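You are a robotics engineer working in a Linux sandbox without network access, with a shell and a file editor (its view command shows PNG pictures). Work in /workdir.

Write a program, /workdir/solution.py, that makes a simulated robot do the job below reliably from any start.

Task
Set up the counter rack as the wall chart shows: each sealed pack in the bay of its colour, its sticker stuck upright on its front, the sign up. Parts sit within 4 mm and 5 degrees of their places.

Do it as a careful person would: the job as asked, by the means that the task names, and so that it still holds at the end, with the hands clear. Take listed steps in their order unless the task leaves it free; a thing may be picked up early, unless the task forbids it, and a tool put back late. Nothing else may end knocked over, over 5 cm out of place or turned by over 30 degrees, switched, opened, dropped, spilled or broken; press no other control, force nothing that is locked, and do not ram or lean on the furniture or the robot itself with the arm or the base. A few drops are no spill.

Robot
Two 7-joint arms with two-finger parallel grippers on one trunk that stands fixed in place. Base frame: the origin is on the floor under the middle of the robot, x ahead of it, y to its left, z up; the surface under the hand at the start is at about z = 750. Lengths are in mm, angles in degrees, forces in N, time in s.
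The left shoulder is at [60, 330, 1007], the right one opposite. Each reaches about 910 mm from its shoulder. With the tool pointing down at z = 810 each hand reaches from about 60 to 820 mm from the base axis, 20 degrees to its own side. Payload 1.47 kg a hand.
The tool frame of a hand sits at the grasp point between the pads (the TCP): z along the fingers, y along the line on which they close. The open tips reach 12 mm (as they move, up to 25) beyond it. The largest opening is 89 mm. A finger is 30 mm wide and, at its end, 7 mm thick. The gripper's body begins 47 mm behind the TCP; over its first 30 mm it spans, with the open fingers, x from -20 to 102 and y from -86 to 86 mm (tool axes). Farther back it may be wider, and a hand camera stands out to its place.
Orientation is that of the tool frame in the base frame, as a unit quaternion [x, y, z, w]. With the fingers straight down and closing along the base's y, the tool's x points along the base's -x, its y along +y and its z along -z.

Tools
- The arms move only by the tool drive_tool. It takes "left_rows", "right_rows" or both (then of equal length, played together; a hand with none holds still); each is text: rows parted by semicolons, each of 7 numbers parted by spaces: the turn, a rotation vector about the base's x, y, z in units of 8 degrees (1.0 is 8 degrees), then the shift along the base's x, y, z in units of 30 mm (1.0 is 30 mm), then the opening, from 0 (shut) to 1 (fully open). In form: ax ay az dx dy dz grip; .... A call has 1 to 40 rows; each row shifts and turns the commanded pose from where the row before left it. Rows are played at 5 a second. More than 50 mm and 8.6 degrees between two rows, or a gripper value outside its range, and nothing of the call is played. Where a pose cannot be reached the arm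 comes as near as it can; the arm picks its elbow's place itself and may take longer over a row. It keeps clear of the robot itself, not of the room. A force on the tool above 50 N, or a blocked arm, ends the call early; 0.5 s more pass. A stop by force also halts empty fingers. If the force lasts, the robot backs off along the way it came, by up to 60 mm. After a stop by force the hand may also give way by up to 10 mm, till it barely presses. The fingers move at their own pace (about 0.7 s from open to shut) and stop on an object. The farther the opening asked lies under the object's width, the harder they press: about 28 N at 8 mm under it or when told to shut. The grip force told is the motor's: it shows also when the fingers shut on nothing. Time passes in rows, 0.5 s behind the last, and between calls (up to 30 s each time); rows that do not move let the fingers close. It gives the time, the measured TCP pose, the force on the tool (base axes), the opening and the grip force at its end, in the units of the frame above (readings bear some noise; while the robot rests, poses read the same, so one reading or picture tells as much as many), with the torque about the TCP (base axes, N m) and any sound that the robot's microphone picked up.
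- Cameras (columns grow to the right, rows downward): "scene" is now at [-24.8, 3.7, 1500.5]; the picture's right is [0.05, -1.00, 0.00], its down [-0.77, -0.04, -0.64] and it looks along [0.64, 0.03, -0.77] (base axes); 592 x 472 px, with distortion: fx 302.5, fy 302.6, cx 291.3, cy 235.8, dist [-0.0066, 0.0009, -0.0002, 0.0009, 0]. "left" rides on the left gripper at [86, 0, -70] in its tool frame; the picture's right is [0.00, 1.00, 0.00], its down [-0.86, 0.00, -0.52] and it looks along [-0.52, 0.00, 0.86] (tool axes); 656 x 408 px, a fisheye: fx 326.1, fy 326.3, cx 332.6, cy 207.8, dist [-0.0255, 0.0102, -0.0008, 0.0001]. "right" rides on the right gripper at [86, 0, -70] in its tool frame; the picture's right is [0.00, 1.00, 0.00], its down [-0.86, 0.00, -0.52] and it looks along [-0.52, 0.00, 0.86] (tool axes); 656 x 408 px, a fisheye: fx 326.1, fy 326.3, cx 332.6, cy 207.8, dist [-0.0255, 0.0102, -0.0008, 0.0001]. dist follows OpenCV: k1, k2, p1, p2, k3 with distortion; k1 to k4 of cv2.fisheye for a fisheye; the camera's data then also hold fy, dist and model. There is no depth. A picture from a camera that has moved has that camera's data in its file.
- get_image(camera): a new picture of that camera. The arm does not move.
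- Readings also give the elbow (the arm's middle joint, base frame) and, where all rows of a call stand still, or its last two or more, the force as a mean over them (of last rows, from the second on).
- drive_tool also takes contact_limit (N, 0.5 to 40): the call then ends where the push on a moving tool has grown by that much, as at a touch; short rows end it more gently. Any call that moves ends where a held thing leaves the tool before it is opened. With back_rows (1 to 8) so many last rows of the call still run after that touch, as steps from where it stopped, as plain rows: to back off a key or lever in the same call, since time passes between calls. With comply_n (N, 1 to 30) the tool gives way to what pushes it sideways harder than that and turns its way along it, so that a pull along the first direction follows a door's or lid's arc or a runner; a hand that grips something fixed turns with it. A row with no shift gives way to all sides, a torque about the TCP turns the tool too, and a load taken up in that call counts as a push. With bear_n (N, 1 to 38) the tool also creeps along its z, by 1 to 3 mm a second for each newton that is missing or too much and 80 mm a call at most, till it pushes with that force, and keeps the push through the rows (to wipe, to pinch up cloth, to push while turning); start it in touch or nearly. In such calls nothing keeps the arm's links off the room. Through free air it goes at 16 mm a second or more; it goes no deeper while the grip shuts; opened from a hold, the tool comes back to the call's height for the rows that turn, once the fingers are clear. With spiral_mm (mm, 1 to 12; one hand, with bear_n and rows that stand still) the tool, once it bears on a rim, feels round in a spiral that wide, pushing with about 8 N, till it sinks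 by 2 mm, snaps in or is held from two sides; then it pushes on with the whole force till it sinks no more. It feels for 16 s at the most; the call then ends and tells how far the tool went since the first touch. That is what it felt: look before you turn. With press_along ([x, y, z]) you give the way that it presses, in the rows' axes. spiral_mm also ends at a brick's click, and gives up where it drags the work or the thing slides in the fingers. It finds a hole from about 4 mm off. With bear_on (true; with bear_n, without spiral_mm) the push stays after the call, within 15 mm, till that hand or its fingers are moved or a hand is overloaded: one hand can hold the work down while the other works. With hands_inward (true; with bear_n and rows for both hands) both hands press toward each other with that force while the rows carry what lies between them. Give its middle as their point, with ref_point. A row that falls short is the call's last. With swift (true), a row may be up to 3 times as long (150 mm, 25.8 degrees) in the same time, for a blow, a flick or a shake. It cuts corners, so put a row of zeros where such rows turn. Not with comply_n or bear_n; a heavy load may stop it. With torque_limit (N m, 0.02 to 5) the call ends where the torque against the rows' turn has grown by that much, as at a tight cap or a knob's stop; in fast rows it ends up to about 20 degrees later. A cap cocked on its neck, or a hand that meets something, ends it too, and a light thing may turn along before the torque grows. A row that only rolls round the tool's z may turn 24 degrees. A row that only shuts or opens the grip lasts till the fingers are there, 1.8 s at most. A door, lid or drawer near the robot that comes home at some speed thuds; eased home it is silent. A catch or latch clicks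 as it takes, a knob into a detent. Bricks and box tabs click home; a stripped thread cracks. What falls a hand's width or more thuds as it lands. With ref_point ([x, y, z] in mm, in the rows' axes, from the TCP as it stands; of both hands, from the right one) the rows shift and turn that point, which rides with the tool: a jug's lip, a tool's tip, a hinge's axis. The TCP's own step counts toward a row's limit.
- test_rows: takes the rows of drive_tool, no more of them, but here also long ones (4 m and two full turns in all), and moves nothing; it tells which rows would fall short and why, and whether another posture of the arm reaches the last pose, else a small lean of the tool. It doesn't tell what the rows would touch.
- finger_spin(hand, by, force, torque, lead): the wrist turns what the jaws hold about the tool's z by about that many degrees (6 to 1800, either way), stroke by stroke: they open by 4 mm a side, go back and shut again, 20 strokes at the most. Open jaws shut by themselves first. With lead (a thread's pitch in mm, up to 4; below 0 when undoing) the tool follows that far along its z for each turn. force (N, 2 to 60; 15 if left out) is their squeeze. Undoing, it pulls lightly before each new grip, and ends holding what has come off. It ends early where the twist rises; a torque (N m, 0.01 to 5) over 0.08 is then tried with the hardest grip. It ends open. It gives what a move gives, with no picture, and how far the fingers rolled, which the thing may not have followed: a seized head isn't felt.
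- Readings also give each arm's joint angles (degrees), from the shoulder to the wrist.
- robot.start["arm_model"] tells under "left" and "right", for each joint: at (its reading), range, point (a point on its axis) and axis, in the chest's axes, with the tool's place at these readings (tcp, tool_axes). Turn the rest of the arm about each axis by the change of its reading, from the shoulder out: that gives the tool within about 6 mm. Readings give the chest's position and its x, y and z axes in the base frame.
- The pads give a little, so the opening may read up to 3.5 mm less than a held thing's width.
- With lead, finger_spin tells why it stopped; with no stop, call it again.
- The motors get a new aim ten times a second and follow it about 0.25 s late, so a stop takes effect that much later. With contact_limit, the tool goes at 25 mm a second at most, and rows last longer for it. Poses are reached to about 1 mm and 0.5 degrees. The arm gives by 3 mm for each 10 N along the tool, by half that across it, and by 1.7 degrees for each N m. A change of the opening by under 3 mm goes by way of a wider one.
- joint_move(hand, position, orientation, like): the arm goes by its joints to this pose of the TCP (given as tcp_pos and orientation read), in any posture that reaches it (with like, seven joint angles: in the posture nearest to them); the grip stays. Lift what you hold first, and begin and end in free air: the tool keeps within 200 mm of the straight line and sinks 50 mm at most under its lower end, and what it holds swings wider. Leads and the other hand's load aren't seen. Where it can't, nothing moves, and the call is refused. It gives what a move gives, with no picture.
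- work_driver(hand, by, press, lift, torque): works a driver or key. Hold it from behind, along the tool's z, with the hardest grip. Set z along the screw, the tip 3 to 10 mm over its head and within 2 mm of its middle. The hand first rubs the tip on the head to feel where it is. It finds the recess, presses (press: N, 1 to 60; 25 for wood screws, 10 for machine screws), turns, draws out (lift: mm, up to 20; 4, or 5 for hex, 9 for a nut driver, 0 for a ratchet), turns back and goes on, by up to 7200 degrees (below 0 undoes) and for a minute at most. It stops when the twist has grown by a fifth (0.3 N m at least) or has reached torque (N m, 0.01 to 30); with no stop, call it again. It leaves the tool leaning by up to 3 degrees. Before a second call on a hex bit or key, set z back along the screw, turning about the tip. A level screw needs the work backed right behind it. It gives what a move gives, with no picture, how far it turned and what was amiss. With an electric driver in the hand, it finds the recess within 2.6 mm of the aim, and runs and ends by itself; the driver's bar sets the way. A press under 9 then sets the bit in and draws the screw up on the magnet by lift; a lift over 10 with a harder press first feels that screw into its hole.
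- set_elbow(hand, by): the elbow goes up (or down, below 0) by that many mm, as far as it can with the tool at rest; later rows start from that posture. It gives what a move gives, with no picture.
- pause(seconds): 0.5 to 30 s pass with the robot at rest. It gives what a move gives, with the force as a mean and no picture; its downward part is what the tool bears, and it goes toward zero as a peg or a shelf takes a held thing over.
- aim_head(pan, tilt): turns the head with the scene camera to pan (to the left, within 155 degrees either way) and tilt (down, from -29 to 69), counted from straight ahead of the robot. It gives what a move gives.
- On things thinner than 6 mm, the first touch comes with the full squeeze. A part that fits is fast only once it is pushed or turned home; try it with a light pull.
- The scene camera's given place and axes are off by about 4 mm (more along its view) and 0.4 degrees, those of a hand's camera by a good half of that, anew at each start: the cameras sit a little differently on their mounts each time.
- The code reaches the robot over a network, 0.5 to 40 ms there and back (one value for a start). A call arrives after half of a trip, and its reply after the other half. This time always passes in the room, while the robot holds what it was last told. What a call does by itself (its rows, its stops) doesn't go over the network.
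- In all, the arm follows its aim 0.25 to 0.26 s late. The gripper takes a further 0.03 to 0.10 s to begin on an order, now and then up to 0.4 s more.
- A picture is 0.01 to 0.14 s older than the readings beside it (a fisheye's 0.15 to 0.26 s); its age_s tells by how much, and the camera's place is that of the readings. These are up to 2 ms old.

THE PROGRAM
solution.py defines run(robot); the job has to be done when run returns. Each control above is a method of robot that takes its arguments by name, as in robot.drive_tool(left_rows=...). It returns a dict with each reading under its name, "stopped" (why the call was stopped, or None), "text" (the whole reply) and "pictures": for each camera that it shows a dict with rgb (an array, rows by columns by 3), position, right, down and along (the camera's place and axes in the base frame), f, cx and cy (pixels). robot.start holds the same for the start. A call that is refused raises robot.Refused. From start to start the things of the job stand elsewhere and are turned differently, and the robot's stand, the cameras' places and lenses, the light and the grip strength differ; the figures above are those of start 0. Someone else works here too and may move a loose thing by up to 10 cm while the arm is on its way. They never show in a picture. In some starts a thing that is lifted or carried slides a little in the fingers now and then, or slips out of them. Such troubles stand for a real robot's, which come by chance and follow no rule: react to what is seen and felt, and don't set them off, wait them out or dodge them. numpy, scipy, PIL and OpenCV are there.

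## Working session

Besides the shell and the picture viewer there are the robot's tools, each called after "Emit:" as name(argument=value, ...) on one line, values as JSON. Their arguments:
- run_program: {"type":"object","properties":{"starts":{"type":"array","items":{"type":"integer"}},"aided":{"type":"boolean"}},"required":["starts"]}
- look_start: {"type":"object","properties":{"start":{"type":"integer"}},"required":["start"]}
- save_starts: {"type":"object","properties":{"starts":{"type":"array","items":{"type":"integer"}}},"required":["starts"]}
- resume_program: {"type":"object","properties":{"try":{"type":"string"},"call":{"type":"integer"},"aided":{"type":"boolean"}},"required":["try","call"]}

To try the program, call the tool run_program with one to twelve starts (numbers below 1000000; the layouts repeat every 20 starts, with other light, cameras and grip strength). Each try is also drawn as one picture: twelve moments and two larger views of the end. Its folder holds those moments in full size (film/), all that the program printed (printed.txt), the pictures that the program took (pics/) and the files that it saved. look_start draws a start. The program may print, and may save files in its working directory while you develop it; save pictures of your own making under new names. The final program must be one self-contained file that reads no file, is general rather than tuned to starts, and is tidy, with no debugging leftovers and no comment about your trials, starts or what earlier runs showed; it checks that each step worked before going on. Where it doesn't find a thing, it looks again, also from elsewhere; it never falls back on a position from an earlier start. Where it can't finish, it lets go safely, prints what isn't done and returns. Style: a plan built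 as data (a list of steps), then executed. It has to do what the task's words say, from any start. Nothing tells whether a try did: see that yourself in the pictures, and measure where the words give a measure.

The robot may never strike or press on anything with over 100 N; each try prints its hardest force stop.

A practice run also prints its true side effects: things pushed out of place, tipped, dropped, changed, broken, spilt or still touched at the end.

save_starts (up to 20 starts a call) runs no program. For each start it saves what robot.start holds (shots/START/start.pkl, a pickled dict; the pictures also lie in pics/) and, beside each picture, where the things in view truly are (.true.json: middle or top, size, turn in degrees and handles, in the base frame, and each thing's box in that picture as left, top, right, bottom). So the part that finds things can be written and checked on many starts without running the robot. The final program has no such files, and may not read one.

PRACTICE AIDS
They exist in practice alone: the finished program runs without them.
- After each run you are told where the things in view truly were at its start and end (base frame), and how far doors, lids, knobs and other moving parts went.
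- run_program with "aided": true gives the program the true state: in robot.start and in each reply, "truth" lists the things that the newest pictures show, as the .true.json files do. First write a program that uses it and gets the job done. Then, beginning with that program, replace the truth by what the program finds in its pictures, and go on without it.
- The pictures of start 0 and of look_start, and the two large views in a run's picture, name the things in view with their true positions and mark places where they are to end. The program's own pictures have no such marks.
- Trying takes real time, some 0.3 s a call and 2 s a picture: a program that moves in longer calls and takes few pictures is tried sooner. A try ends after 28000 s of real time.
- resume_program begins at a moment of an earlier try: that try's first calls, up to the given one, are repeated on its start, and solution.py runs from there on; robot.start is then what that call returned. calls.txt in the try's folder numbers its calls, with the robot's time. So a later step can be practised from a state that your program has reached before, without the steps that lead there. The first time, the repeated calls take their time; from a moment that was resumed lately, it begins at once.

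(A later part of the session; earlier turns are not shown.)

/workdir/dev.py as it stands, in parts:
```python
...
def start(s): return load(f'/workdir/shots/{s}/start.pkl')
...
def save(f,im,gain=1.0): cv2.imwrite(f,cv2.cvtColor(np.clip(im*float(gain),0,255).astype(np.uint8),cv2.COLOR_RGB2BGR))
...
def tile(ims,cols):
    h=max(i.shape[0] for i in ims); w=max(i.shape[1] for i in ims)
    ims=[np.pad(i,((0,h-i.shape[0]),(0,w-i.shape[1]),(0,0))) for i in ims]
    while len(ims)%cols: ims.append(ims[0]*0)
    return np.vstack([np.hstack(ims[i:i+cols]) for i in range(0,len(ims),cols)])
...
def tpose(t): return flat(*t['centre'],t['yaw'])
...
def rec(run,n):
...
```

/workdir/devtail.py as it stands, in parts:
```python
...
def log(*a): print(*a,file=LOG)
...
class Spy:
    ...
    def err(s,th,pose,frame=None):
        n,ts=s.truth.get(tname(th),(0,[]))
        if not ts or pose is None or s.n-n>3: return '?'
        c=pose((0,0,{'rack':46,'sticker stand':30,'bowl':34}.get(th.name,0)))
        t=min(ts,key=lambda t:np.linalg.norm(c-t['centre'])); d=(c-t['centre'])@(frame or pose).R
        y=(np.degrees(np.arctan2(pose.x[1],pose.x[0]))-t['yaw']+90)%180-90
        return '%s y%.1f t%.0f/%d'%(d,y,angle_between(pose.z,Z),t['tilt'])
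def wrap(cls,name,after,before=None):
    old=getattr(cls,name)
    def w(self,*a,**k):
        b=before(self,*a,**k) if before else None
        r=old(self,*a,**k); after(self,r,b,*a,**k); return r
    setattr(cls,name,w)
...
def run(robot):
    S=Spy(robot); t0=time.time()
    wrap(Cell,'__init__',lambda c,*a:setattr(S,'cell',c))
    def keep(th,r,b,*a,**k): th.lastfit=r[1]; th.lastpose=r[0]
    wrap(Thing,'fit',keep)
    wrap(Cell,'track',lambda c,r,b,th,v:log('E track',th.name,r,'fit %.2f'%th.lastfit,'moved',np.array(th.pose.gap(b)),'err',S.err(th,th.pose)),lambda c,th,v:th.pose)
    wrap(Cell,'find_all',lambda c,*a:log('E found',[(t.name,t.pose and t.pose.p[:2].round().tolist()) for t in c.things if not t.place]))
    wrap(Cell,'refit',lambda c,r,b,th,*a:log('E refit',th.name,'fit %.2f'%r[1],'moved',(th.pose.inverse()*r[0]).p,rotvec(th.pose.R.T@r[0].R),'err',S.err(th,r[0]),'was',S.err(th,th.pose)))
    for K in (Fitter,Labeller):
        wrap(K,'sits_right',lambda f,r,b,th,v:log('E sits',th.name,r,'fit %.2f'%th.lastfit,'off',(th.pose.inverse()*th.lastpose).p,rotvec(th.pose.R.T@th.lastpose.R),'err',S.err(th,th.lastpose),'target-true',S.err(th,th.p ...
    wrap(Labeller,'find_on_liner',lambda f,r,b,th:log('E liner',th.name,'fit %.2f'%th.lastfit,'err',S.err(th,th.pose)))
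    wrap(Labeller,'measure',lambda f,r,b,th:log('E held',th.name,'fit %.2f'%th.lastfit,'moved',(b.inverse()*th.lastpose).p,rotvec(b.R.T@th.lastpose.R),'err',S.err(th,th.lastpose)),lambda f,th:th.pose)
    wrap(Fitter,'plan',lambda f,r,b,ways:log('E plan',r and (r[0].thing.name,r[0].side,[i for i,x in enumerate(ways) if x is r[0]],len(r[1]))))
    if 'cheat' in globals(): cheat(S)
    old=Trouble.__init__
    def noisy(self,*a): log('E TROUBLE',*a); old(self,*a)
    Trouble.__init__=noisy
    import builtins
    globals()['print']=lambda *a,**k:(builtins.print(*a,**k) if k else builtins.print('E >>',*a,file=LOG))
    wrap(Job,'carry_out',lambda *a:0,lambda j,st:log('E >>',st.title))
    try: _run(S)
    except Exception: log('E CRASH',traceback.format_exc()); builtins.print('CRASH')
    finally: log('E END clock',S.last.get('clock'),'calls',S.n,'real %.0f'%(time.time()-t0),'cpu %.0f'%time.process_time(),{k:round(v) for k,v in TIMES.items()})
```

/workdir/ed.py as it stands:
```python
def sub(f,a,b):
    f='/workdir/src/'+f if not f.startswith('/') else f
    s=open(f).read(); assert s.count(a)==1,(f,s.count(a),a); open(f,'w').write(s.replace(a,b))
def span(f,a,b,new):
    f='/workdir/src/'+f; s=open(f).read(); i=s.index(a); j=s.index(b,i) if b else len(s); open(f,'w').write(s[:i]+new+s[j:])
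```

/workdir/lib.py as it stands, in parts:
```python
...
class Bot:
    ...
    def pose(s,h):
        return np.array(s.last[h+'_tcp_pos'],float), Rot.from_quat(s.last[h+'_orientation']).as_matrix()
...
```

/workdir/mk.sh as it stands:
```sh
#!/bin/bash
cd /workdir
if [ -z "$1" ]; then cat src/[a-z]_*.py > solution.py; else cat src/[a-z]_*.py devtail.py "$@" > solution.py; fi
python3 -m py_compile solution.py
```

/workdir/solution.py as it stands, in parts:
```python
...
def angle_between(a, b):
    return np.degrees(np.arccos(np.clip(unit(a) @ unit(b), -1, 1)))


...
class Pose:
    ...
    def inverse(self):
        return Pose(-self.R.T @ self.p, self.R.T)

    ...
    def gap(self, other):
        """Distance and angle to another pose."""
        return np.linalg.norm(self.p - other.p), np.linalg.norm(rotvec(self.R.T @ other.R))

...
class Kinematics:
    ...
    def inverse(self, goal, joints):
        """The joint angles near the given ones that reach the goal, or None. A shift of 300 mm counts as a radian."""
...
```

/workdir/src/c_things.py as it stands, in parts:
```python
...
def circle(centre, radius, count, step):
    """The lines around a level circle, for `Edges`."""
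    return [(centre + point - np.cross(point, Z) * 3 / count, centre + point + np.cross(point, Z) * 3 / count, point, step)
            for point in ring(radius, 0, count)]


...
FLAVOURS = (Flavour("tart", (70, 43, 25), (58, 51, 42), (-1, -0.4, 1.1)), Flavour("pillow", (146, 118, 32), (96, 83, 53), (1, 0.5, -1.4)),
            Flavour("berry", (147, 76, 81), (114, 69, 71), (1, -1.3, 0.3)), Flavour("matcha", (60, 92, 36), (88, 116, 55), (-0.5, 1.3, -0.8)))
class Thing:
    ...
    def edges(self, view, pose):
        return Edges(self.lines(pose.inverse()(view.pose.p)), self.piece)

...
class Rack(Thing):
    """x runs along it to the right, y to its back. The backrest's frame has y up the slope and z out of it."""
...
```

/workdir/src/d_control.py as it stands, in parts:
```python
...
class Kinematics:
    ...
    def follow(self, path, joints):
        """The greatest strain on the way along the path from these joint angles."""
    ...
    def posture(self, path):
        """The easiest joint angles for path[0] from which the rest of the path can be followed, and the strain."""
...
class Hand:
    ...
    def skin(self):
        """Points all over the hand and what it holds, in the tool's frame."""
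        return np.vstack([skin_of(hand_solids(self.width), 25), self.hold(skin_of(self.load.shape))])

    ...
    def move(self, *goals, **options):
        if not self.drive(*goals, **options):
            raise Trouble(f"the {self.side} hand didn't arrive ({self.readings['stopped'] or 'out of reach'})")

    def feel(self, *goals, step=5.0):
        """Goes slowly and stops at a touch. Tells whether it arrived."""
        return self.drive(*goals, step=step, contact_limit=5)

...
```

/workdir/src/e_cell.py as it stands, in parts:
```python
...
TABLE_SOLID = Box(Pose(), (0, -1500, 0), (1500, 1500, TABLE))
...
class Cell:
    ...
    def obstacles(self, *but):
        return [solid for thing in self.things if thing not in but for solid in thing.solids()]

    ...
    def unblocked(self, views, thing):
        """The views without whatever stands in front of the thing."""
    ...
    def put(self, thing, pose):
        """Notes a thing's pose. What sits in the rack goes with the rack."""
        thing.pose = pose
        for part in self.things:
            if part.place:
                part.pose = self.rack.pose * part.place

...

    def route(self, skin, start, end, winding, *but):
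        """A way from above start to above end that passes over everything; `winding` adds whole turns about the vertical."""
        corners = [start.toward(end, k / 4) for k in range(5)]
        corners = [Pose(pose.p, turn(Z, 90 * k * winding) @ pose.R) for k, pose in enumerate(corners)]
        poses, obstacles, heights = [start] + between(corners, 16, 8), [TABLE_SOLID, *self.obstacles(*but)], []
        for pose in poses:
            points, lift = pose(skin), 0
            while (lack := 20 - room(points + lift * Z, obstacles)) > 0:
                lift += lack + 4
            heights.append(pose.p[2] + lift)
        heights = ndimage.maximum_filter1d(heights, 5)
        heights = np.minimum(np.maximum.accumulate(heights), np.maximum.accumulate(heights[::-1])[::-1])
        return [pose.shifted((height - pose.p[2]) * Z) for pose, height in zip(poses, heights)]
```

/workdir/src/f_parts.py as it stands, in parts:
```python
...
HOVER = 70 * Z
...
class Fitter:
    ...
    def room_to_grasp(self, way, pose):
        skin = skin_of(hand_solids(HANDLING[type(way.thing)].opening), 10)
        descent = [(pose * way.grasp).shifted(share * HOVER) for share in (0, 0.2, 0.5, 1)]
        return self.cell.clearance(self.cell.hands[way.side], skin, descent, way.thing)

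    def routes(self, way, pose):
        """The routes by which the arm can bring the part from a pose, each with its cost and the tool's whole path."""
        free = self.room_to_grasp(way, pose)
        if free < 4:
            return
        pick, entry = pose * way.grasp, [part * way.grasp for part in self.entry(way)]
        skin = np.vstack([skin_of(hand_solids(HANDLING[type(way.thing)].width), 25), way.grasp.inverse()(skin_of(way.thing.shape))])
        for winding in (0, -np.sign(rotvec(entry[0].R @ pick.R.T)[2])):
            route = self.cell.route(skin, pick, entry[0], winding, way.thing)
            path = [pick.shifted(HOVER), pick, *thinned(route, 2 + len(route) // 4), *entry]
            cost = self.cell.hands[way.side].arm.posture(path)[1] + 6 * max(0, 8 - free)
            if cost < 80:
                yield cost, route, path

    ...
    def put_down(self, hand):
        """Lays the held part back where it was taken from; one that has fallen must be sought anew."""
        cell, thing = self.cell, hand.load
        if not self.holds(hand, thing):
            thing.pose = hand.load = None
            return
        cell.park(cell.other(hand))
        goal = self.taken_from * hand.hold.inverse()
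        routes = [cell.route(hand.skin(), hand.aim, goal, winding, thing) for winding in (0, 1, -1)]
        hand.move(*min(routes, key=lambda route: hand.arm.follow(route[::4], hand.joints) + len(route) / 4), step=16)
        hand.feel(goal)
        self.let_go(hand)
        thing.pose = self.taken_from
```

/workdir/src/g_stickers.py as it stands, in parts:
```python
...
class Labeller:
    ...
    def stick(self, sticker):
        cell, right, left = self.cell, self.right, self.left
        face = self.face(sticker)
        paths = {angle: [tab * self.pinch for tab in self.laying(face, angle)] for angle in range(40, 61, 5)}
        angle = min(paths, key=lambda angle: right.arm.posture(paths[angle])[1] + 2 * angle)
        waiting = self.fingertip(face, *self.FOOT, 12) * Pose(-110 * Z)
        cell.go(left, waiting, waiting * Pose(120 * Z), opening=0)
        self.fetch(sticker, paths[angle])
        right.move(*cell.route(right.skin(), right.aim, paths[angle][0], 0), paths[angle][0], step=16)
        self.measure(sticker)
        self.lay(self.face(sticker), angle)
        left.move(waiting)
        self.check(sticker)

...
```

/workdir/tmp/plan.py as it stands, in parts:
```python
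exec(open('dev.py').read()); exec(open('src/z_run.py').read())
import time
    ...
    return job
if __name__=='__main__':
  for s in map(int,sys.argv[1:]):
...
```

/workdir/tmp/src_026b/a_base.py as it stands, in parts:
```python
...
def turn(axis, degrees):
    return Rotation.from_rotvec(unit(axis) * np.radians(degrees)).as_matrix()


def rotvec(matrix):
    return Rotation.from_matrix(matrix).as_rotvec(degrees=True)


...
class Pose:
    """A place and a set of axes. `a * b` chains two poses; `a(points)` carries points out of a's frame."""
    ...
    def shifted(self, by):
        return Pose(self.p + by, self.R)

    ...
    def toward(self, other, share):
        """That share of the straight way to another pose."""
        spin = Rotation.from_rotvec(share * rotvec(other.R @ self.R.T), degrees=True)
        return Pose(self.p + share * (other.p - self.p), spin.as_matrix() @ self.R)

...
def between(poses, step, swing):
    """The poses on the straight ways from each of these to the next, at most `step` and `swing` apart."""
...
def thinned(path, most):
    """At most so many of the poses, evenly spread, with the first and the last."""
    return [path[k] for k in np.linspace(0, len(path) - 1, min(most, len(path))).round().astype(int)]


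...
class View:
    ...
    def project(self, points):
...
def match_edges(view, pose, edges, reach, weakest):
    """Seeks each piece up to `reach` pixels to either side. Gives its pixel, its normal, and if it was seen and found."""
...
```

View /workdir/tmp/o.png

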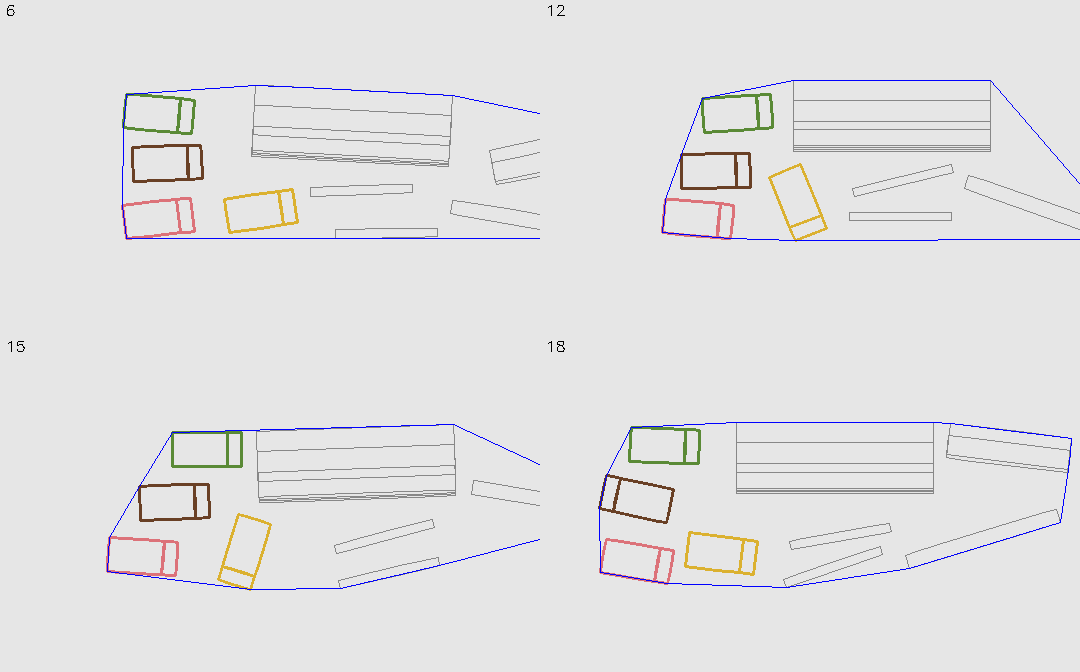

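```bash
cd /workdir; cat > /tmp/e1.py <<'EOF'
from ed import *
span('e_cell.py','    def route(self, skin, start, end, winding, *but):','        poses, obstacles, heights','''    def routes(self, skin, start, end, *but):
        """Ways from above start to above end: turning the short or the long way round, straight or bowed toward the robot."""
        for bow, winding in itertools.product((0, 120), (0, -np.sign(rotvec(end.R @ start.R.T)[2]))):
            corners = [start.toward(end, k / 4) for k in range(5)]
            corners = [Pose(pose.p - bow * np.sin(k * np.pi / 4) * X, turn(Z, 90 * k * winding) @ pose.R) for k, pose in enumerate(corners)]
            yield self.lifted(skin, [start] + between(corners, 16, 8), *but)

    def carry(self, hand, goal):
        """Takes the hand and what it holds to above the goal, by the route that is easiest on the arm."""
        routes = self.routes(hand.skin(), hand.aim, goal, hand.load)
        hand.move(*min(routes, key=lambda route: hand.arm.follow([*route[::4], goal], hand.joints) + len(route) / 4), step=16)

    def lifted(self, skin, poses, *but):
        """The poses, raised into one arch that passes over everything."""
''')
sub('e_cell.py','poses, obstacles, heights = [start] + between(corners, 16, 8), [TABLE_SOLID, *self.obstacles(*but)], []','obstacles, heights = [TABLE_SOLID, *self.obstacles(*but)], []')
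sub('f_parts.py','''        for winding in (0, -np.sign(rotvec(entry[0].R @ pick.R.T)[2])):
            route = self.cell.route(skin, pick, entry[0], winding, way.thing)
            path = [pick.shifted(HOVER), pick, *thinned(route, 2 + len(route) // 4), *entry]
            cost = self.cell.hands[way.side].arm.posture(path)[1] + 6 * max(0, 8 - free)
''','''        for route in self.cell.routes(skin, pick, entry[0], way.thing):
            path = [pick.shifted(HOVER), pick, *thinned(route, 2 + len(route) // 4), *entry]
            cost = arm.posture(path)[1] + 6 * max(0, 8 - free)
''')
sub('f_parts.py','''        free = self.room_to_grasp(way, pose)
        if free < 4:
            return
        pick, entry = pose * way.grasp, [part * way.grasp for part in self.entry(way)]
''','''        arm, free = self.cell.hands[way.side].arm, self.room_to_grasp(way, pose)
        pick, entry = pose * way.grasp, [part * way.grasp for part in self.entry(way)]
        if free < 4 or arm.posture([pick.shifted(HOVER), pick])[1] > 80:
            return
''')
span('f_parts.py','        routes = [cell.route(hand.skin()','        hand.feel(goal)','        cell.carry(hand, goal)\n')
sub('g_stickers.py','''        right.move(*cell.route(right.skin(), right.aim, paths[angle][0], 0), paths[angle][0], step=16)
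''','''        cell.carry(right, paths[angle][0])
        right.move(paths[angle][0], step=16)
''')
EOF
./py /tmp/e1.py; export OMP_NUM_THREADS=1; (./py tmp/plan.py 0 1 2 3 4 5 6 7 8 9 > /tmp/pa.txt 2>&1 &  ./py tmp/plan.py 10 11 12 13 14 15 16 17 18 19 > /tmp/pb.txt 2>&1; wait); cat /tmp/pa.txt /tmp/pb.txt
```

```text
0 ber:l n37 c3 f28 | pil:l n41 c2 f5 | tar:l n41 c4 f12 | DRAG mat [-43.  25.] | mat:l n37 c2 f17 | pos:l n29 c2 f7 | DRAG pos [-15.  26.] | pos:r n25 c2 f9 | sig:r n29 c1 f49 13s 
1 pil:l n37 c3 f28 | ber:l n29 c3 f22 | tar:l n37 c5 f18 | DRAG mat [-30.   0.] | mat:l n37 c1 f10 | pos:l n25 c1 f9 | DRAG pos [-26.  15.] | pos:r n25 c1 f16 | sig:r n29 c1 f33 12s 
2 ber:l n29 c16 f17 | pil:l n37 c4 f8 | tar:l n17 c7 f9 | DRAG mat [-43.  25.] | mat:l n37 c3 f12 | pos:l n29 c1 f6 | DRAG pos [-26.  15.] | pos:r n25 c1 f13 | sig:r n25 c1 f75 19s 
3 ber:l n29 c2 f36 | pil:l n21 c20 f65 | tar:l n37 c5 f7 | DRAG mat [-43.  25.] | mat:l n37 c1 f12 | pos:l n29 c5 f37 | pos:r n25 c1 f27 | sig:r n29 c1 f17 13s 
4 pil:l n41 c2 f14 | mat:l n29 c1 f8 | DRAG ber [-15. -26.] | ber:l n37 c1 f16 | tar:l n37 c3 f80 | pos:l n25 c1 f38 | pos:l n25 c15 f7 | sig:r n29 c5 f7 12s nobowl
5 ber:l n41 c1 f16 | pil:l n17 c1 f51 | tar:l n41 c3 f19 | DRAG mat [-26. -15.] | mat:l n37 c2 f13 | pos:l n25 c2 f40 | pos:r n25 c1 f16 | sig:r n25 c1 f47 10s 
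6 ber:l n41 c2 f17 | pil:l n41 c2 f26 | tar:l n41 c2 f6 | mat:l n38 c3 f50 | pos:l n25 c8 f31 | pos:r n25 c10 f5 | sig:r n29 c1 f44 13s nobowl
7 ber:l n41 c1 f12 | pil:l n33 c4 f42 | tar:l n37 c2 f31 | mat:l n37 c4 f28 | pos:l n25 c2 f26 | pos:r n25 c2 f22 | sig:r n29 c1 f49 7s nobowl
8 ber:l n37 c2 f18 | pil:l n37 c2 f12 | tar:l n37 c2 f14 | mat:r n29 c39 f9 | pos:l n25 c2 f19 | pos:r n29 c2 f30 | sig:r n29 c1 f50 16s 
9 ber:l n37 c1 f15 | DRAG pil [-26.  15.] | pil:l n37 c1 f17 | DRAG tar [-15.  26.] | tar:l n37 c2 f17 | DRAG mat [-43.  25.] | mat:l n37 c3 f14 | pos:l n29 c2 f12 | pos:r n25 c2 f45 | sig:r n29 c1 f25 19s 
10 ber:l n37 c2 f10 | pil:l n45 c2 f20 | DRAG tar [ 0. 30.] | tar:l n21 c8 f21 | DRAG mat [-30.   0.] | mat:l n37 c3 f12 | pos:l n29 c1 f9 | pos:r n25 c7 f13 | sig:r n29 c1 f99 15s 
11 pil:l n17 c18 f34 | ber:l n29 c17 f17 | DRAG tar [-15.  26.] | tar:l n41 c8 f18 | DRAG mat [-43.  25.] | mat:l n41 c1 f12 | pos:l n25 c1 f14 | pos:r n25 c10 f10 | sig:r n25 c1 f44 16s 
12 ber:l n38 c2 f6 | pil:l n33 c5 f42 | tar:l n37 c2 f20 | DRAG mat [ 0. 30.] | mat:l n41 c36 f20 | pos:l n25 c9 f8 | pos:r n29 c4 f50 | sig:r n25 c4 f99 35s nobowl
13 ber:l n37 c2 f31 | pil:l n37 c1 f34 | tar:l n37 c2 f11 | DRAG mat [-50.   0.] | mat:l n37 c2 f8 | pos:l n25 c1 f25 | pos:r n25 c2 f10 | sig:r n29 c1 f24 16s 
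14 ber:l n29 c3 f24 | pil:l n41 c1 f27 | tar:l n41 c2 f13 | mat:l n41 c3 f27 | pos:l n25 c2 f42 | pos:r n25 c1 f10 | sig:r n25 c8 f70 8s nobowl
15 ber:l n37 c2 f16 | pil:l n25 c16 f37 | tar:l n37 c2 f14 | DRAG mat [-25.  43.] | mat:l n37 c23 f22 | pos:l n25 c2 f23 | pos:r n25 c5 f30 | sig:r n29 c1 f99 40s nobowl
16 ber:l n41 c2 f27 | pil:l n41 c2 f20 | tar:l n37 c2 f19 | DRAG mat [-50.   0.] | mat:l n37 c3 f16 | pos:l n25 c1 f23 | pos:r n25 c2 f8 | sig:r n25 c1 f44 15s 
17 ber:l n37 c4 f7 | pil:l n37 c3 f31 | tar:l n37 c2 f28 | DRAG mat [-30.   0.] | mat:l n37 c2 f13 | pos:l n37 c8 f25 | pos:r n25 c2 f21 | sig:r n29 c1 f24 9s 
18 ber:l n37 c2 f24 | pil:l n37 c1 f43 | tar:l n17 c2 f15 | mat:l n37 c3 f16 | pos:l n25 c3 f23 | pos:l n25 c5 f34 | sig:r n25 c14 f63 10s nobowl
19 ber:l n37 c1 f15 | pil:l n33 c2 f42 | tar:l n37 c2 f11 | DRAG mat [-30.   0.] | mat:l n37 c2 f15 | pos:l n25 c2 f14 | pos:r n25 c2 f27 | sig:r n29 c1 f61 9s 
```

```bash
cd /workdir; cat > /tmp/e1.py <<'EOF'
f='/workdir/devtail.py'; s=open(f).read()
i=s.index("    wrap(Cell,'track'"); j=s.index("    if 'cheat'")
s=s[:i]+'''    def like(th,r,b,*a): th.lastlike=r
    wrap(Thing,'likeness',like)
    wrap(Cell,'recognise',lambda c,r,b,th,v:log('E recog',th.name,r,'fit %.2f'%th.lastfit,'like %.2f'%getattr(th,'lastlike',0),'moved',np.array(th.pose.gap(b)),'err',S.err(th,th.pose)),lambda c,th,v:th.pose)
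    wrap(Cell,'find',lambda c,r,b,th,v,a:log('E find',th.name,r,r and th.pose.p[:2].round(),'err',S.err(th,th.pose)))
    def refitted(c,r,b,th,*a):
        th.lastfit=r[1]; th.lastpose=r[0]
        log('E refit',th.name,'fit %.2f'%r[1],'moved',(th.pose.inverse()*r[0]).p,rotvec(th.pose.R.T@r[0].R),'err',S.err(th,r[0]),'was',S.err(th,th.pose))
    wrap(Cell,'refit',refitted)
    wrap(Fitter,'sits_right',lambda f,r,b,w,v:log('E sits',w.thing.name,r,'fit %.2f'%w.thing.lastfit,np.array(w.thing.pose.gap(f.cell.rack.pose*w.place))))
    wrap(Fitter,'lies_between_fingers',lambda f,r,b,h,th:log('E between',th.name,r,'fit %.2f'%th.lastfit,np.array(th.lastpose.gap(th.pose)),'err',S.err(th,th.pose)))
    wrap(Labeller,'find_on_liner',lambda f,r,b,th:log('E liner',th.name,r,'fit %.2f'%getattr(th,'lastfit',0),'like %.2f'%getattr(th,'lastseek',0),'err',S.err(th,th.pose)))
    wrap(Sticker,'seek',lambda th,r,*a:setattr(th,'lastseek',r[1]))
    wrap(Labeller,'spot',lambda f,r,b,th,v,near:log('E spot',th.name,bool(r),'fit %.2f'%th.lastfit,'like %.2f'%th.lastseek,'moved',(near.inverse()*th.lastpose).p,rotvec(near.R.T@th.lastpose.R),'err',S.err(th,th.lastpose)))
    wrap(Fitter,'plan',lambda f,r,b,ways:log('E plan',r and (r[0].thing.name,r[0].side,'lean %.0f'%angle_between(r[2][1].z,-Z),len(r[1]))))
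    wrap(Fitter,'plan_drag',lambda f,r,b,ways:log('E drag',r[1].name,r[0].side,r[2][2].p-r[2][1].p))
'''+s[j:]
s=s.replace("lambda j,st:log('E >>',st.title))","lambda j,st,**k:log('E >>',st.title))")
open(f,'w').write(s)
EOF
./py /tmp/e1.py; ./mk.sh /dev/null; python3 -m pyflakes solution.py 2>/dev/null | head
```

```text
(no output)
```

Emit:
run_program(starts=[41,49,52,55], aided=true)

```text
start 41: the program ran to its end; ended at 740 s after 402 calls; force stops 0; side effects: none; picture: runs/027_start41/film.png
truly, at the start (base frame, mm): counter rack middle [515.0, 51.0, 796.0], turned -87.0 degrees; sealed tart pack middle [461.0, 412.0, 763.0], turned -175.0 degrees; tart sticker middle [477.0, -229.0, 805.0], turned -82.0 degrees; sealed pillow biscuit pack middle [357.0, 243.0, 763.0], turned -175.0 degrees; pillow biscuit sticker middle [491.0, -328.0, 805.0], turned -82.0 degrees; sealed berry biscuit pack middle [364.0, 408.0, 763.0], turned 20.0 degrees; berry biscuit sticker middle [470.0, -179.0, 805.0], turned -82.0 degrees; sealed matcha biscuit pack middle [548.0, 329.0, 763.0], turned 177.0 degrees; matcha biscuit sticker middle [484.0, -278.0, 805.0], turned -82.0 degrees; sign post middle [369.0, 18.0, 757.0], turned -132.0 degrees; sign post middle [409.0, 81.0, 757.0], turned -135.0 degrees; shop sign middle [374.0, -226.0, 776.0], turned -85.0 degrees; sticker stand middle [481.0, -253.0, 780.0], turned -82.0 degrees; mix label middle [635.0, -180.0, 750.0], turned -78.0 degrees; backing paper middle [635.0, -180.0, 750.0], turned -78.0 degrees; weighing bowl middle [670.0, 370.0, 784.0], turned -90.0 degrees
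truly, at the end (base frame, mm): counter rack middle [516.0, 51.0, 796.0], turned -87.0 degrees; sealed tart pack middle [505.0, 173.0, 824.0], turned -87.0 degrees; tart sticker middle [494.0, 170.0, 832.0], turned -87.0 degrees; sealed pillow biscuit pack middle [510.0, 90.0, 824.0], turned -87.0 degrees; pillow biscuit sticker middle [498.0, 90.0, 831.0], turned -86.0 degrees; sealed berry biscuit pack middle [514.0, 12.0, 824.0], turned -87.0 degrees; berry biscuit sticker middle [503.0, 10.0, 830.0], turned -87.0 degrees; sealed matcha biscuit pack middle [519.0, -68.0, 824.0], turned -87.0 degrees; matcha biscuit sticker middle [508.0, -70.0, 832.0], turned -86.0 degrees; sign post middle [554.0, 174.0, 847.0], turned -87.0 degrees; sign post middle [568.0, -66.0, 847.0], turned 94.0 degrees; shop sign middle [561.0, 54.0, 940.0], turned 94.0 degrees; blue marker pen middle [647.0, -688.0, 822.0], turned -57.0 degrees; mesh pen holder middle [620.0, -716.0, 796.0], turned -86.0 degrees
CRASH

start 49: the program ran to its end; ended at 796 s after 429 calls; force stops 0; side effects: none; picture: runs/027_start49/film.png
truly, at the start (base frame, mm): counter rack middle [565.0, -1.0, 796.0], turned -82.0 degrees; sealed tart pack middle [516.0, 318.0, 763.0], turned 178.0 degrees; tart sticker middle [532.0, -318.0, 805.0], turned -67.0 degrees; sealed pillow biscuit pack middle [436.0, 141.0, 763.0], turned -175.0 degrees; pillow biscuit sticker middle [571.0, -410.0, 805.0], turned -67.0 degrees; sealed berry biscuit pack middle [425.0, 274.0, 763.0], turned -177.0 degrees; berry biscuit sticker middle [513.0, -272.0, 805.0], turned -67.0 degrees; sealed matcha biscuit pack middle [592.0, 279.0, 763.0], turned -179.0 degrees; matcha biscuit sticker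 middle [552.0, -364.0, 805.0], turned -67.0 degrees; sign post middle [386.0, -19.0, 757.0], turned -139.0 degrees; sign post middle [430.0, -40.0, 757.0], turned -113.0 degrees; shop sign middle [439.0, -293.0, 776.0], turned -90.0 degrees; weighing bowl middle [720.0, 270.0, 784.0], turned -90.0 degrees; sticker stand middle [542.0, -341.0, 780.0], turned -67.0 degrees
truly, at the end (base frame, mm): counter rack middle [565.0, -1.0, 796.0], turned -82.0 degrees; sealed tart pack middle [545.0, 116.0, 824.0], turned -82.0 degrees; tart sticker middle [534.0, 117.0, 831.0], turned -82.0 degrees; sealed pillow biscuit pack middle [556.0, 40.0, 824.0], turned -82.0 degrees; pillow biscuit sticker middle [544.0, 40.0, 831.0], turned -82.0 degrees; sealed berry biscuit pack middle [566.0, -40.0, 824.0], turned -82.0 degrees; berry biscuit sticker middle [556.0, -40.0, 834.0], turned -83.0 degrees; sealed matcha biscuit pack middle [577.0, -119.0, 824.0], turned -82.0 degrees; matcha biscuit sticker middle [566.0, -119.0, 831.0], turned -82.0 degrees; sign post middle [625.0, -114.0, 847.0], turned 98.0 degrees; sign post middle [594.0, 124.0, 847.0], turned -82.0 degrees; shop sign middle [609.0, 4.0, 940.0], turned -82.0 degrees; sticker stand middle [542.0, -341.0, 780.0], turned -67.0 degrees
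CRASH

start 52: the program ran to its end; ended at 564 s after 258 calls; force stops 0; side effects: none; picture: runs/027_start52/film.png
truly, at the start (base frame, mm): counter rack middle [688.0, -26.0, 796.0], turned -90.0 degrees; sealed tart pack middle [596.0, 268.0, 763.0], turned -179.0 degrees; tart sticker middle [695.0, -314.0, 805.0], turned -83.0 degrees; sealed pillow biscuit pack middle [543.0, 131.0, 763.0], turned 112.0 degrees; pillow biscuit sticker middle [707.0, -413.0, 805.0], turned -83.0 degrees; sealed berry biscuit pack middle [516.0, 297.0, 763.0], turned 175.0 degrees; berry biscuit sticker middle [690.0, -264.0, 805.0], turned -83.0 degrees; sealed matcha biscuit pack middle [692.0, 232.0, 763.0], turned -176.0 degrees; matcha biscuit sticker middle [701.0, -364.0, 805.0], turned -83.0 degrees; sign post middle [520.0, -40.0, 757.0], turned -135.0 degrees; sign post middle [580.0, -44.0, 757.0], turned -121.0 degrees; shop sign middle [535.0, -274.0, 776.0], turned -109.0 degrees
truly, at the end (base frame, mm): counter rack middle [688.0, -26.0, 796.0], turned -90.0 degrees; sealed tart pack middle [684.0, 94.0, 824.0], turned -90.0 degrees; tart sticker middle [695.0, -314.0, 805.0], turned -83.0 degrees; sealed pillow biscuit pack middle [684.0, 15.0, 824.0], turned -90.0 degrees; pillow biscuit sticker middle [707.0, -413.0, 805.0], turned -83.0 degrees; sealed berry biscuit pack middle [494.0, 313.0, 763.0], turned 174.0 degrees; berry biscuit sticker middle [690.0, -264.0, 805.0], turned -83.0 degrees; sealed matcha biscuit pack middle [692.0, 232.0, 763.0], turned -176.0 degrees; matcha biscuit sticker middle [701.0, -364.0, 805.0], turned -83.0 degrees; sign post middle [520.0, -40.0, 757.0], turned -135.0 degrees; sign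 post middle [580.0, -44.0, 757.0], turned -121.0 degrees; shop sign middle [535.0, -274.0, 776.0], turned -109.0 degrees; batch card middle [270.0, 778.0, 871.0], turned -4.0 degrees
CRASH

start 55: the program ran to its end; ended at 1046 s after 522 calls; force stops 0; side effects: none; picture: runs/027_start55/film.png
truly, at the start (base frame, mm): counter rack middle [668.0, -33.0, 796.0], turned -88.0 degrees; sealed tart pack middle [604.0, 270.0, 763.0], turned -178.0 degrees; tart sticker middle [706.0, -297.0, 805.0], turned -99.0 degrees; sealed pillow biscuit pack middle [521.0, 153.0, 763.0], turned 73.0 degrees; pillow biscuit sticker middle [691.0, -396.0, 805.0], turned -99.0 degrees; sealed berry biscuit pack middle [513.0, 323.0, 763.0], turned 176.0 degrees; berry biscuit sticker middle [714.0, -248.0, 805.0], turned -99.0 degrees; sealed matcha biscuit pack middle [692.0, 216.0, 763.0], turned -180.0 degrees; matcha biscuit sticker middle [699.0, -346.0, 805.0], turned -99.0 degrees; sign post middle [486.0, -88.0, 757.0], turned -122.0 degrees; sign post middle [547.0, -80.0, 757.0], turned -120.0 degrees; shop sign middle [608.0, -356.0, 776.0], turned -99.0 degrees
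truly, at the end (base frame, mm): counter rack middle [668.0, -33.0, 796.0], turned -88.0 degrees; sealed tart pack middle [660.0, 85.0, 824.0], turned -88.0 degrees; tart sticker middle [649.0, 87.0, 832.0], turned -88.0 degrees; sealed pillow biscuit pack middle [663.0, 6.0, 824.0], turned -88.0 degrees; pillow biscuit sticker middle [652.0, 9.0, 832.0], turned -88.0 degrees; sealed berry biscuit pack middle [666.0, -73.0, 824.0], turned -88.0 degrees; berry biscuit sticker middle [655.0, -73.0, 831.0], turned -88.0 degrees; sealed matcha biscuit pack middle [669.0, -153.0, 824.0], turned -88.0 degrees; matcha biscuit sticker middle [658.0, -153.0, 831.0], turned -87.0 degrees; sign post middle [709.0, 89.0, 847.0], turned -88.0 degrees; sign post middle [717.0, -151.0, 847.0], turned 92.0 degrees; shop sign middle [608.0, -356.0, 776.0], turned -99.0 degrees; batch card middle [270.0, 778.0, 871.0], turned -4.0 degrees
CRASH
```

```bash
cd /workdir; for s in 41 49 52 55; do echo == $s; grep -E -A14 "CRASH" runs/027_start$s/log.txt | tail -5 | cut -c1-200; grep -E "TROUBLE|STOP|REFUSED|^E >> .*:|  test " runs/027_start$s/log.txt | cut -c1-220; done
```

```text
== 41
    r=old(self,*a,**k); after(self,r,b,*a,**k); return r
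                        ~~~~~^^^^^^^^^^^^^^^^^
TypeError: run.<locals>.<lambda>() got an unexpected keyword argument 'afresh'

E END clock 740.2 calls 402 real 1344 cpu 84 {'test_rows': 28, 'drive_tool': 864, 'pause': 97, 'get_image': 150, 'joint_move': 111}
  #32 drive l install/insert/feel [496  91 835] F [0.5, 0.4, 0.1] w 56.0 STOP stopped in row 10 (left hand): TOUCH 
  #48 drive l install/insert/feel [496  89 836] F [-0.6, 0.1, 0.6] w 55.7 STOP stopped in row 10 (left hand): TOUCH 
  #93 drive l install/insert/feel [503 172 855] F [-2.4, -1.1, 0.8] w 56.1 STOP stopped in row 4 (left hand): TOUCH 
  #100 drive l install/insert/feel [491 171 834] F [0.7, 0.5, 0.8] w 56.1 STOP stopped in row 10 (left hand): TOUCH 
  #130 drive l install/insert/feel [521 -66 859] F [0.5, 0.3, 0.5] w 56.0 STOP stopped in row 7 (left hand): TOUCH 
  #316 drive l install/insert/feel [552 196 911] F [-0.4, -0.5, 0.8] w 14.0 STOP stopped in row 15 (left hand): TOUCH 
  #359 drive r install/insert/feel [570 -88 916] F [0.1, 0.5, -0.6] w 14.2 STOP stopped in row 14 (right hand): TOUCH 
== 49
    r=old(self,*a,**k); after(self,r,b,*a,**k); return r
                        ~~~~~^^^^^^^^^^^^^^^^^
TypeError: run.<locals>.<lambda>() got an unexpected keyword argument 'afresh'

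E END clock 795.7 calls 429 real 1451 cpu 99 {'test_rows': 42, 'drive_tool': 910, 'pause': 111, 'get_image': 168, 'joint_move': 117}
  #57 drive l carry_out/install [428 140 863] F [0.8, -0.3, 0.1] w 48.6 STOP stopped in row 10 (left hand): the held thing left the tool 
E TROUBLE the left hand didn't arrive (stopped in row 10 (left hand): the held thing left the tool; the commanded pose is now the measured one)
E >> seat the second pack: the left hand didn't arrive (stopped in row 10 (left hand): the held thing left the tool; the commanded pose is now the measured one)
  #154 drive l install/insert/feel [530 114 833] F [0.6, 0.1, 0.8] w 56.0 STOP stopped in row 10 (left hand): TOUCH 
  #350 drive l install/insert/feel [591 147 911] F [0.7, 0.2, 0.4] w 13.8 STOP stopped in row 15 (left hand): TOUCH 
  #384 drive r install/insert/feel [ 628 -137  914] F [0.4, -0.1, 0.6] w 13.7 STOP stopped in row 14 (right hand): TOUCH 
== 52
    r=old(self,*a,**k); after(self,r,b,*a,**k); return r
                        ~~~~~^^^^^^^^^^^^^^^^^
TypeError: run.<locals>.<lambda>() got an unexpected keyword argument 'afresh'

E END clock 564.1 calls 258 real 786 cpu 98 {'joint_move': 230, 'pause': 54, 'get_image': 94, 'test_rows': 40, 'drive_tool': 262}
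  #19 drive l install/grasp/feel [515 294 801] F [-0.4, -0.9, 1.3] w 65.9 STOP stopped in row 10 (left hand): TOUCH 
E TROUBLE the fingers didn't get round the berry pack
E >> seat the first pack: the fingers didn't get round the berry pack
  #42 drive l install/grasp/feel [514 308 800] F [-0.1, 0.2, 1.4] w 66.3 STOP stopped in row 10 (left hand): TOUCH 
E TROUBLE the fingers didn't get round the berry pack
E >> seat the first pack: the fingers didn't get round the berry pack
  #67 drive r install/grasp/feel [514 304 801] F [0.1, -0.7, 0.5] w 65.7 STOP stopped in row 10 (right hand): TOUCH 
E TROUBLE the fingers didn't get round the berry pack
E >> seat the first pack: the fingers didn't get round the berry pack
  #91 drive r install/grasp/feel [516 304 800] F [0.4, -1.2, 0.9] w 66.0 STOP stopped in row 10 (right hand): TOUCH 
E TROUBLE the fingers didn't get round the berry pack
E >> seat the first pack: the fingers didn't get round the berry pack
  #159 drive l install/grasp/feel [516 309 800] F [-0.2, -0.1, 0.8] w 65.9 STOP stopped in row 10 (left hand): TOUCH 
E TROUBLE the fingers didn't get round the berry pack
E >> seat the third pack: the fingers didn't get round the berry pack
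  #184 drive l install/grasp/feel [517 308 800] F [-0.7, 0.9, 0.8] w 66.1 STOP stopped in row 9 (left hand): TOUCH 
E TROUBLE the fingers didn't get round the berry pack
E >> seat the third pack: the fingers didn't get round the berry pack
  #206 drive l install/grasp/feel [518 308 800] F [0.4, 0.3, 1.8] w 66.1 STOP stopped in row 10 (left hand): TOUCH 
E TROUBLE the fingers didn't get round the berry pack
E >> seat the third pack: the fingers didn't get round the berry pack
  #229 drive l install/grasp/feel [518 308 800] F [0.1, 0.5, 2.2] w 66.1 STOP stopped in row 10 (left hand): TOUCH 
E TROUBLE the fingers didn't get round the berry pack
E >> seat the third pack: the fingers didn't get round the berry pack
  #254 drive l install/grasp/feel [517 310 800] F [-0.7, 0.2, 0.8] w 65.9 STOP stopped in row 10 (left hand): TOUCH 
E TROUBLE the fingers didn't get round the berry pack
E >> seat the third pack: the fingers didn't get round the berry pack
== 55
    r=old(self,*a,**k); after(self,r,b,*a,**k); return r
                        ~~~~~^^^^^^^^^^^^^^^^^
TypeError: run.<locals>.<lambda>() got an unexpected keyword argument 'afresh'

E END clock 1046.1 calls 522 real 1708 cpu 111 {'joint_move': 381, 'pause': 129, 'get_image': 205, 'test_rows': 40, 'drive_tool': 835}
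  #275 drive l install/insert/feel [709 111 915] F [0.5, -0.5, 1.3] w 13.6 STOP stopped in row 16 (left hand): TOUCH 
  #309 drive r install/insert/feel [ 717 -172  914] F [1.4, 0.0, 1.4] w 13.9 STOP stopped in row 14 (right hand): TOUCH 
  #331 drive r install/insert/feel [ 718 -173  914] F [-0.3, -0.5, 1.3] w 13.9 STOP stopped in row 14 (right hand): TOUCH 
E TROUBLE the post isn't seen in its place
E >> stand the right post: the post isn't seen in its place
E TROUBLE the part isn't to be seen
E >> stand the right post: the part isn't to be seen
E TROUBLE the part isn't to be seen
E >> stand the right post: the part isn't to be seen
E TROUBLE the part isn't to be seen
E >> stand the right post: the part isn't to be seen
E TROUBLE the part isn't to be seen
E >> stand the right post: the part isn't to be seen
```

```bash
cd /workdir; sed -i 's/wrap(Job,.carry_out.,lambda \*a:0/wrap(Job,"carry_out",lambda *a,**k:0/' devtail.py; sed -n '8,62p' runs/027_start52/log.txt | grep -v "^  #.* \(drive\|joint\) .*go" | cut -c1-170; echo; sed -n '/#296/,/#345/p' runs/027_start55/log.txt | cut -c1-190 | grep -v " pic "
```

```text
  #11 pic l carry_out/survey/look
E find rack True [686. -27.] err [ 0.7 -2.3  0. ] y-0.0 t0/0
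E recog rack True fit 0.90 like 0.80 moved [0.7 0. ] err [ 0.  -2.1  0. ] y-0.0 t0/0
E find sign True [ 533. -274.] err [-0.6  1.8  0. ] y-0.1 t0/0
E find sticker stand True [ 696. -338.] err ?
E find bowl True [817. 268.] err ?
E find tart pack True [593. 266.] err [2.8 1.9 0. ] y-0.4 t0/0
E find pillow pack True [541. 130.] err [0.2 1.9 0. ] y0.8 t0/0
E find berry pack True [514. 297.] err [2.3 0.3 0. ] y0.0 t0/0
E find matcha pack True [688. 231.] err [3.7 0.9 0. ] y-0.2 t0/0
E find post True [518. -41.] err [-1.   1.5  0. ] y41.9 t0/90
E find post True [579. -44.] err [-0.2  1.4  0. ] y26.6 t0/90
E >> seat the first pack
E plan ('berry pack', 'left', 'lean 30', 37)
  #16 pic l approach/hover/look
E recog berry pack True fit 0.96 like 0.73 moved [1.7 0. ] err [ 1.1 -0.8  0. ] y0.0 t0/0
  #18 drive l install/grasp [514 295 838] F [-0.1, -0.4, 0.0] w 65.9  
  #19 drive l install/grasp/feel [515 294 801] F [-0.4, -0.9, 1.3] w 65.9 STOP stopped in row 10 (left hand): TOUCH 
  #20 drive l install/grasp [515 294 860] F [-0.5, -0.1, -0.1] w 65.9  
E TROUBLE the fingers didn't get round the berry pack
E >> seat the first pack: the fingers didn't get round the berry pack
  #21 drive l carry_out/clear_hands [513 274 894] F [-0.2, -0.5, -0.8] w 65.9  
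  #26 pic r carry_out/survey/look
  #30 pic l carry_out/survey/look
  #33 pic l carry_out/survey/look
E recog rack True fit 0.91 like 0.83 moved [0.6 0. ] err [-0.3 -1.5  0. ] y-0.1 t0/0
E recog rack True fit 0.91 like 0.83 moved [0. 0.] err [-0.3 -1.5  0. ] y-0.1 t0/0
E recog sign True fit 1.00 like 0.71 moved [0.4 0.1] err [-0.5  1.5  0. ] y-0.2 t0/0
E recog sticker stand True fit 0.80 like 0.68 moved [0.5 0. ] err ?
E recog bowl True fit 1.00 like 0.75 moved [0.7 0. ] err [-2.6 -1.6  0. ] y83.7 t0/0
E recog tart pack True fit 0.66 like 0.87 moved [1.3 0.3] err [1.9 0.9 0. ] y-0.2 t0/0
E recog pillow pack True fit 0.78 like 0.69 moved [0.7 0.1] err [0.6 1.3 0. ] y0.6 t0/0
E recog berry pack True fit 0.46 like 0.50 moved [13.1  1.2] err [-24.9   0.3   0. ] y-0.1 t0/0
E recog matcha pack True fit 0.92 like 0.80 moved [1.  0.4] err [2.8 0.3 0. ] y-0.6 t0/0
E recog post True fit 1.00 like 0.83 moved [0.3 0.1] err [-0.8  1.2  0. ] y41.8 t0/90
E recog post True fit 1.00 like 0.74 moved [0.5 0.1] err [0. 1. 0.] y26.5 t0/90
E plan ('berry pack', 'left', 'lean 30', 38)
  #39 pic l approach/hover/look
E recog berry pack True fit 0.50 like 0.47 moved [0.7 0.2] err [-25.6  -0.1   0. ] y-0.3 t0/0
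  #41 drive l install/grasp [515 308 840] F [0.0, 0.0, -0.5] w 66.3  
  #42 drive l install/grasp/feel [514 308 800] F [-0.1, 0.2, 1.4] w 66.3 STOP stopped in row 10 (left hand): TOUCH 
  #43 drive l install/grasp [516 307 859] F [-0.2, -0.4, 0.5] w 66.3  
E TROUBLE the fingers didn't get round the berry pack
E >> seat the first pack: the fingers didn't get round the berry pack
  #44 drive l carry_out/clear_hands [513 287 894] F [-0.4, -0.1, 0.7] w 66.3  

  #296 drive l watcher/go [ 330  560 1188] F [-0.4, 0.5, 0.1] w 88.8  
  #297 joint l install/watcher/go/swing [ 577 -117 1187] F [-0.3, 0.6, 0.3] w 88.8  [  40   22    9   65  -24   65 -143]
  #298 drive l watcher/go [ 578 -117  998] F [-0.3, 1.5, -0.4] w 88.8  
E recog rack True fit 0.98 like 0.58 moved [2.1 0.2] err [ 0.3 -0.8  0. ] y-0.0 t0/0
E refit post fit 0.73 moved [-1.9 -0.3  1.4] [-0.   0.   0.3] err [-1.9 -0.2  1. ] y-78.8 t90/180 was [-0.   0.1 -0.4] y49.0 t90/180
  #304 drive r install/insert/feel [ 716 -174  960] F [0.3, 0.3, -0.3] w 13.9  
E recog rack True fit 0.68 like 0.46 moved [1.8 0.8] err [-0.5 -2.5  0. ] y0.8 t0/0
E refit post fit 0.63 moved [ 3.1 -0.1  0.1] [-0.  -0.4 -0. ] err [ 0.8 -0.9  1.1] y-21.6 t90/180 was [-2.3 -0.8  1. ] y-76.8 t90/180
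  #309 drive r install/insert/feel [ 717 -172  914] F [1.4, 0.0, 1.4] w 13.9 STOP stopped in row 14 (right hand): TOUCH 
  #310 drive r install/let_go/grip [ 717 -172  914] F [-0.1, -0.4, 0.7] w 29.9  
  #311 drive r let_go/back_off [ 718 -210  953] F [0.4, 0.6, -0.4] w 29.9  
E recog rack True fit 0.61 like 0.40 moved [1.3 0.5] err [-1.2 -3.6  0. ] y1.3 t0/0
E refit post fit 0.56 moved [-1.  -1.9  3.6] [ 0.   0.7 -0.1] err [-1.  -0.1  1.8] y-8.2 t89/180 was [ 0.   1.8 -1.8] y88.0 t90/180
E sits post False fit 0.56 [4.2 0.7]
  #316 drive r install/grasp [ 721 -214  953] F [-0.3, 0.2, -0.2] w 29.9  
  #317 drive r install/grasp/feel [ 719 -174  914] F [-0.1, 0.0, 0.6] w 29.9  
E between post True fit 0.42 [3.  3.2] err [-1.  -0.1  1.8] y-8.2 t89/180
  #320 drive r install/grasp/grip [ 719 -174  914] F [0.5, 0.5, 0.8] w 13.9  
  #321 drive r install/draw_out [ 718 -173 1045] F [-1.2, -0.9, 0.1] w 13.9  
E recog rack True fit 1.00 like 0.65 moved [2.9 1.2] err [ 0.2 -1.   0. ] y0.1 t0/0
E refit post fit 0.67 moved [ 1.8 -0.7 -0. ] [-0.1 -0.6  0.1] err [ 1.2 -0.1  1.1] y41.0 t91/179 was [-0.6  0.6  1.2] y76.6 t90/179
  #326 drive r install/insert/feel [ 717 -175  956] F [-0.8, -0.1, -0.3] w 13.9  
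E recog rack True fit 0.61 like 0.44 moved [2.1 0.9] err [-0.7 -2.9  0. ] y0.9 t0/0
E refit post fit 0.55 moved [-0.1  0.2 -0. ] [-0.1 -0.3  0.1] err [ 0.5 -0.5  0.7] y48.4 t91/179 was [ 0.6 -0.7  0.7] y70.1 t90/179
  #331 drive r install/insert/feel [ 718 -173  914] F [-0.3, -0.5, 1.3] w 13.9 STOP stopped in row 14 (right hand): TOUCH 
  #332 drive r install/let_go/grip [ 717 -172  914] F [-0.6, -0.8, -0.6] w 29.9  
  #333 drive r let_go/back_off [ 720 -210  953] F [-0.8, -0.6, 0.3] w 29.9  
E recog rack True fit 0.76 like 0.39 moved [2.  0.8] err [ 0.2 -1.1  0. ] y0.1 t0/0
E refit post fit 0.47 moved [-0.7 -1.4  0.9] [ 0.   0.1 -0.2] err [-0.7 -0.7  1.3] y-65.7 t90/180 was [0.  0.7 0.5] y88.0 t90/180
  #338 drive l sits_right/back_off [ 556 -111 1030] F [0.6, 0.0, -0.5] w 88.8  
E recog rack True fit 0.52 like 0.43 moved [2.5 1.1] err [-0.9 -3.4  0. ] y1.2 t0/0
E refit post fit 0.47 moved [-0.6 -1.3  3. ] [ 0.   0.5 -0.2] err [-0.6 -0.5  1.7] y-22.5 t89/180 was [ 0.   0.8 -1.4] y88.0 t90/180
  #343 drive l sits_right/back_off [ 533 -105 1064] F [-0.6, 0.6, -0.9] w 88.8  
```

```bash
cd /workdir; grep -E " pic " runs/027_start55/log.txt | sed -n '/#30[0-9]/,/#34[0-9]/p' | head -16 | awk '{printf "%s%s ",$1,$3}'; cat > tmp/v1.py <<'EOF'
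exec(open('dev.py').read()); exec(open('src/z_run.py').read())
class Fake:
    Refused=KeyError
    def __init__(s,st): s.start=st
def cell_of(v):
    c=Cell(Fake(start(0))); c.rack.bays=dict(zip(FLAVOURS,Rack.bay_middles))
    for t,(name,po,pl) in zip(c.things+list(c.stickers.values()),v.st['things']): t.pose=po and Pose(*po); t.place=pl and Pose(*pl)
    return c
def show(v,c,things,k=1.2):
    im=np.clip(cv2.resize(v.rgb*(0.45+0.55*c.unblocked([v],things[0])[0].clear[...,None]),None,fx=k,fy=k,interpolation=cv2.INTER_CUBIC)*1.4,0,255).astype(np.uint8)
    for th in things:
        u=c.unblocked([v],th)[0]; e=th.edges(u,th.pose)
        px,n,vis,found=match_edges(u,th.pose,e,4,th.weakest); p0=u.project(th.pose(e.middle))
        for a,b,s,f in zip(p0,px,vis,found):
            if s or f: cv2.circle(im,tuple(np.round((a+.5)*k).astype(int)),2,(0,255,0) if f and np.linalg.norm(a-b)<2 else (255,255,0) if f else (255,0,0),-1)
    return np.ascontiguousarray(im[::-1,::-1])
if __name__=='__main__':
    ims=[]
    for n in sys.argv[2:]:
        v=rec(sys.argv[1],int(n)); c=cell_of(v)
        t=v.T['counter rack'][0]; c.put(c.rack,tpose(t).shifted(-46*Z))
        ims.append(show(v,c,[c.rack]+[p for p in c.posts if p.pose and p.pose.p[2]>800]))
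    save('tmp/o.png',tile(ims,2))
EOF
./py tmp/v1.py 027_start55 306 308 335 337
```

```text
#301r #303l #306r #308l #313r #315l #319r #323r #325l #328r #330l #335r #337l #340r 
```

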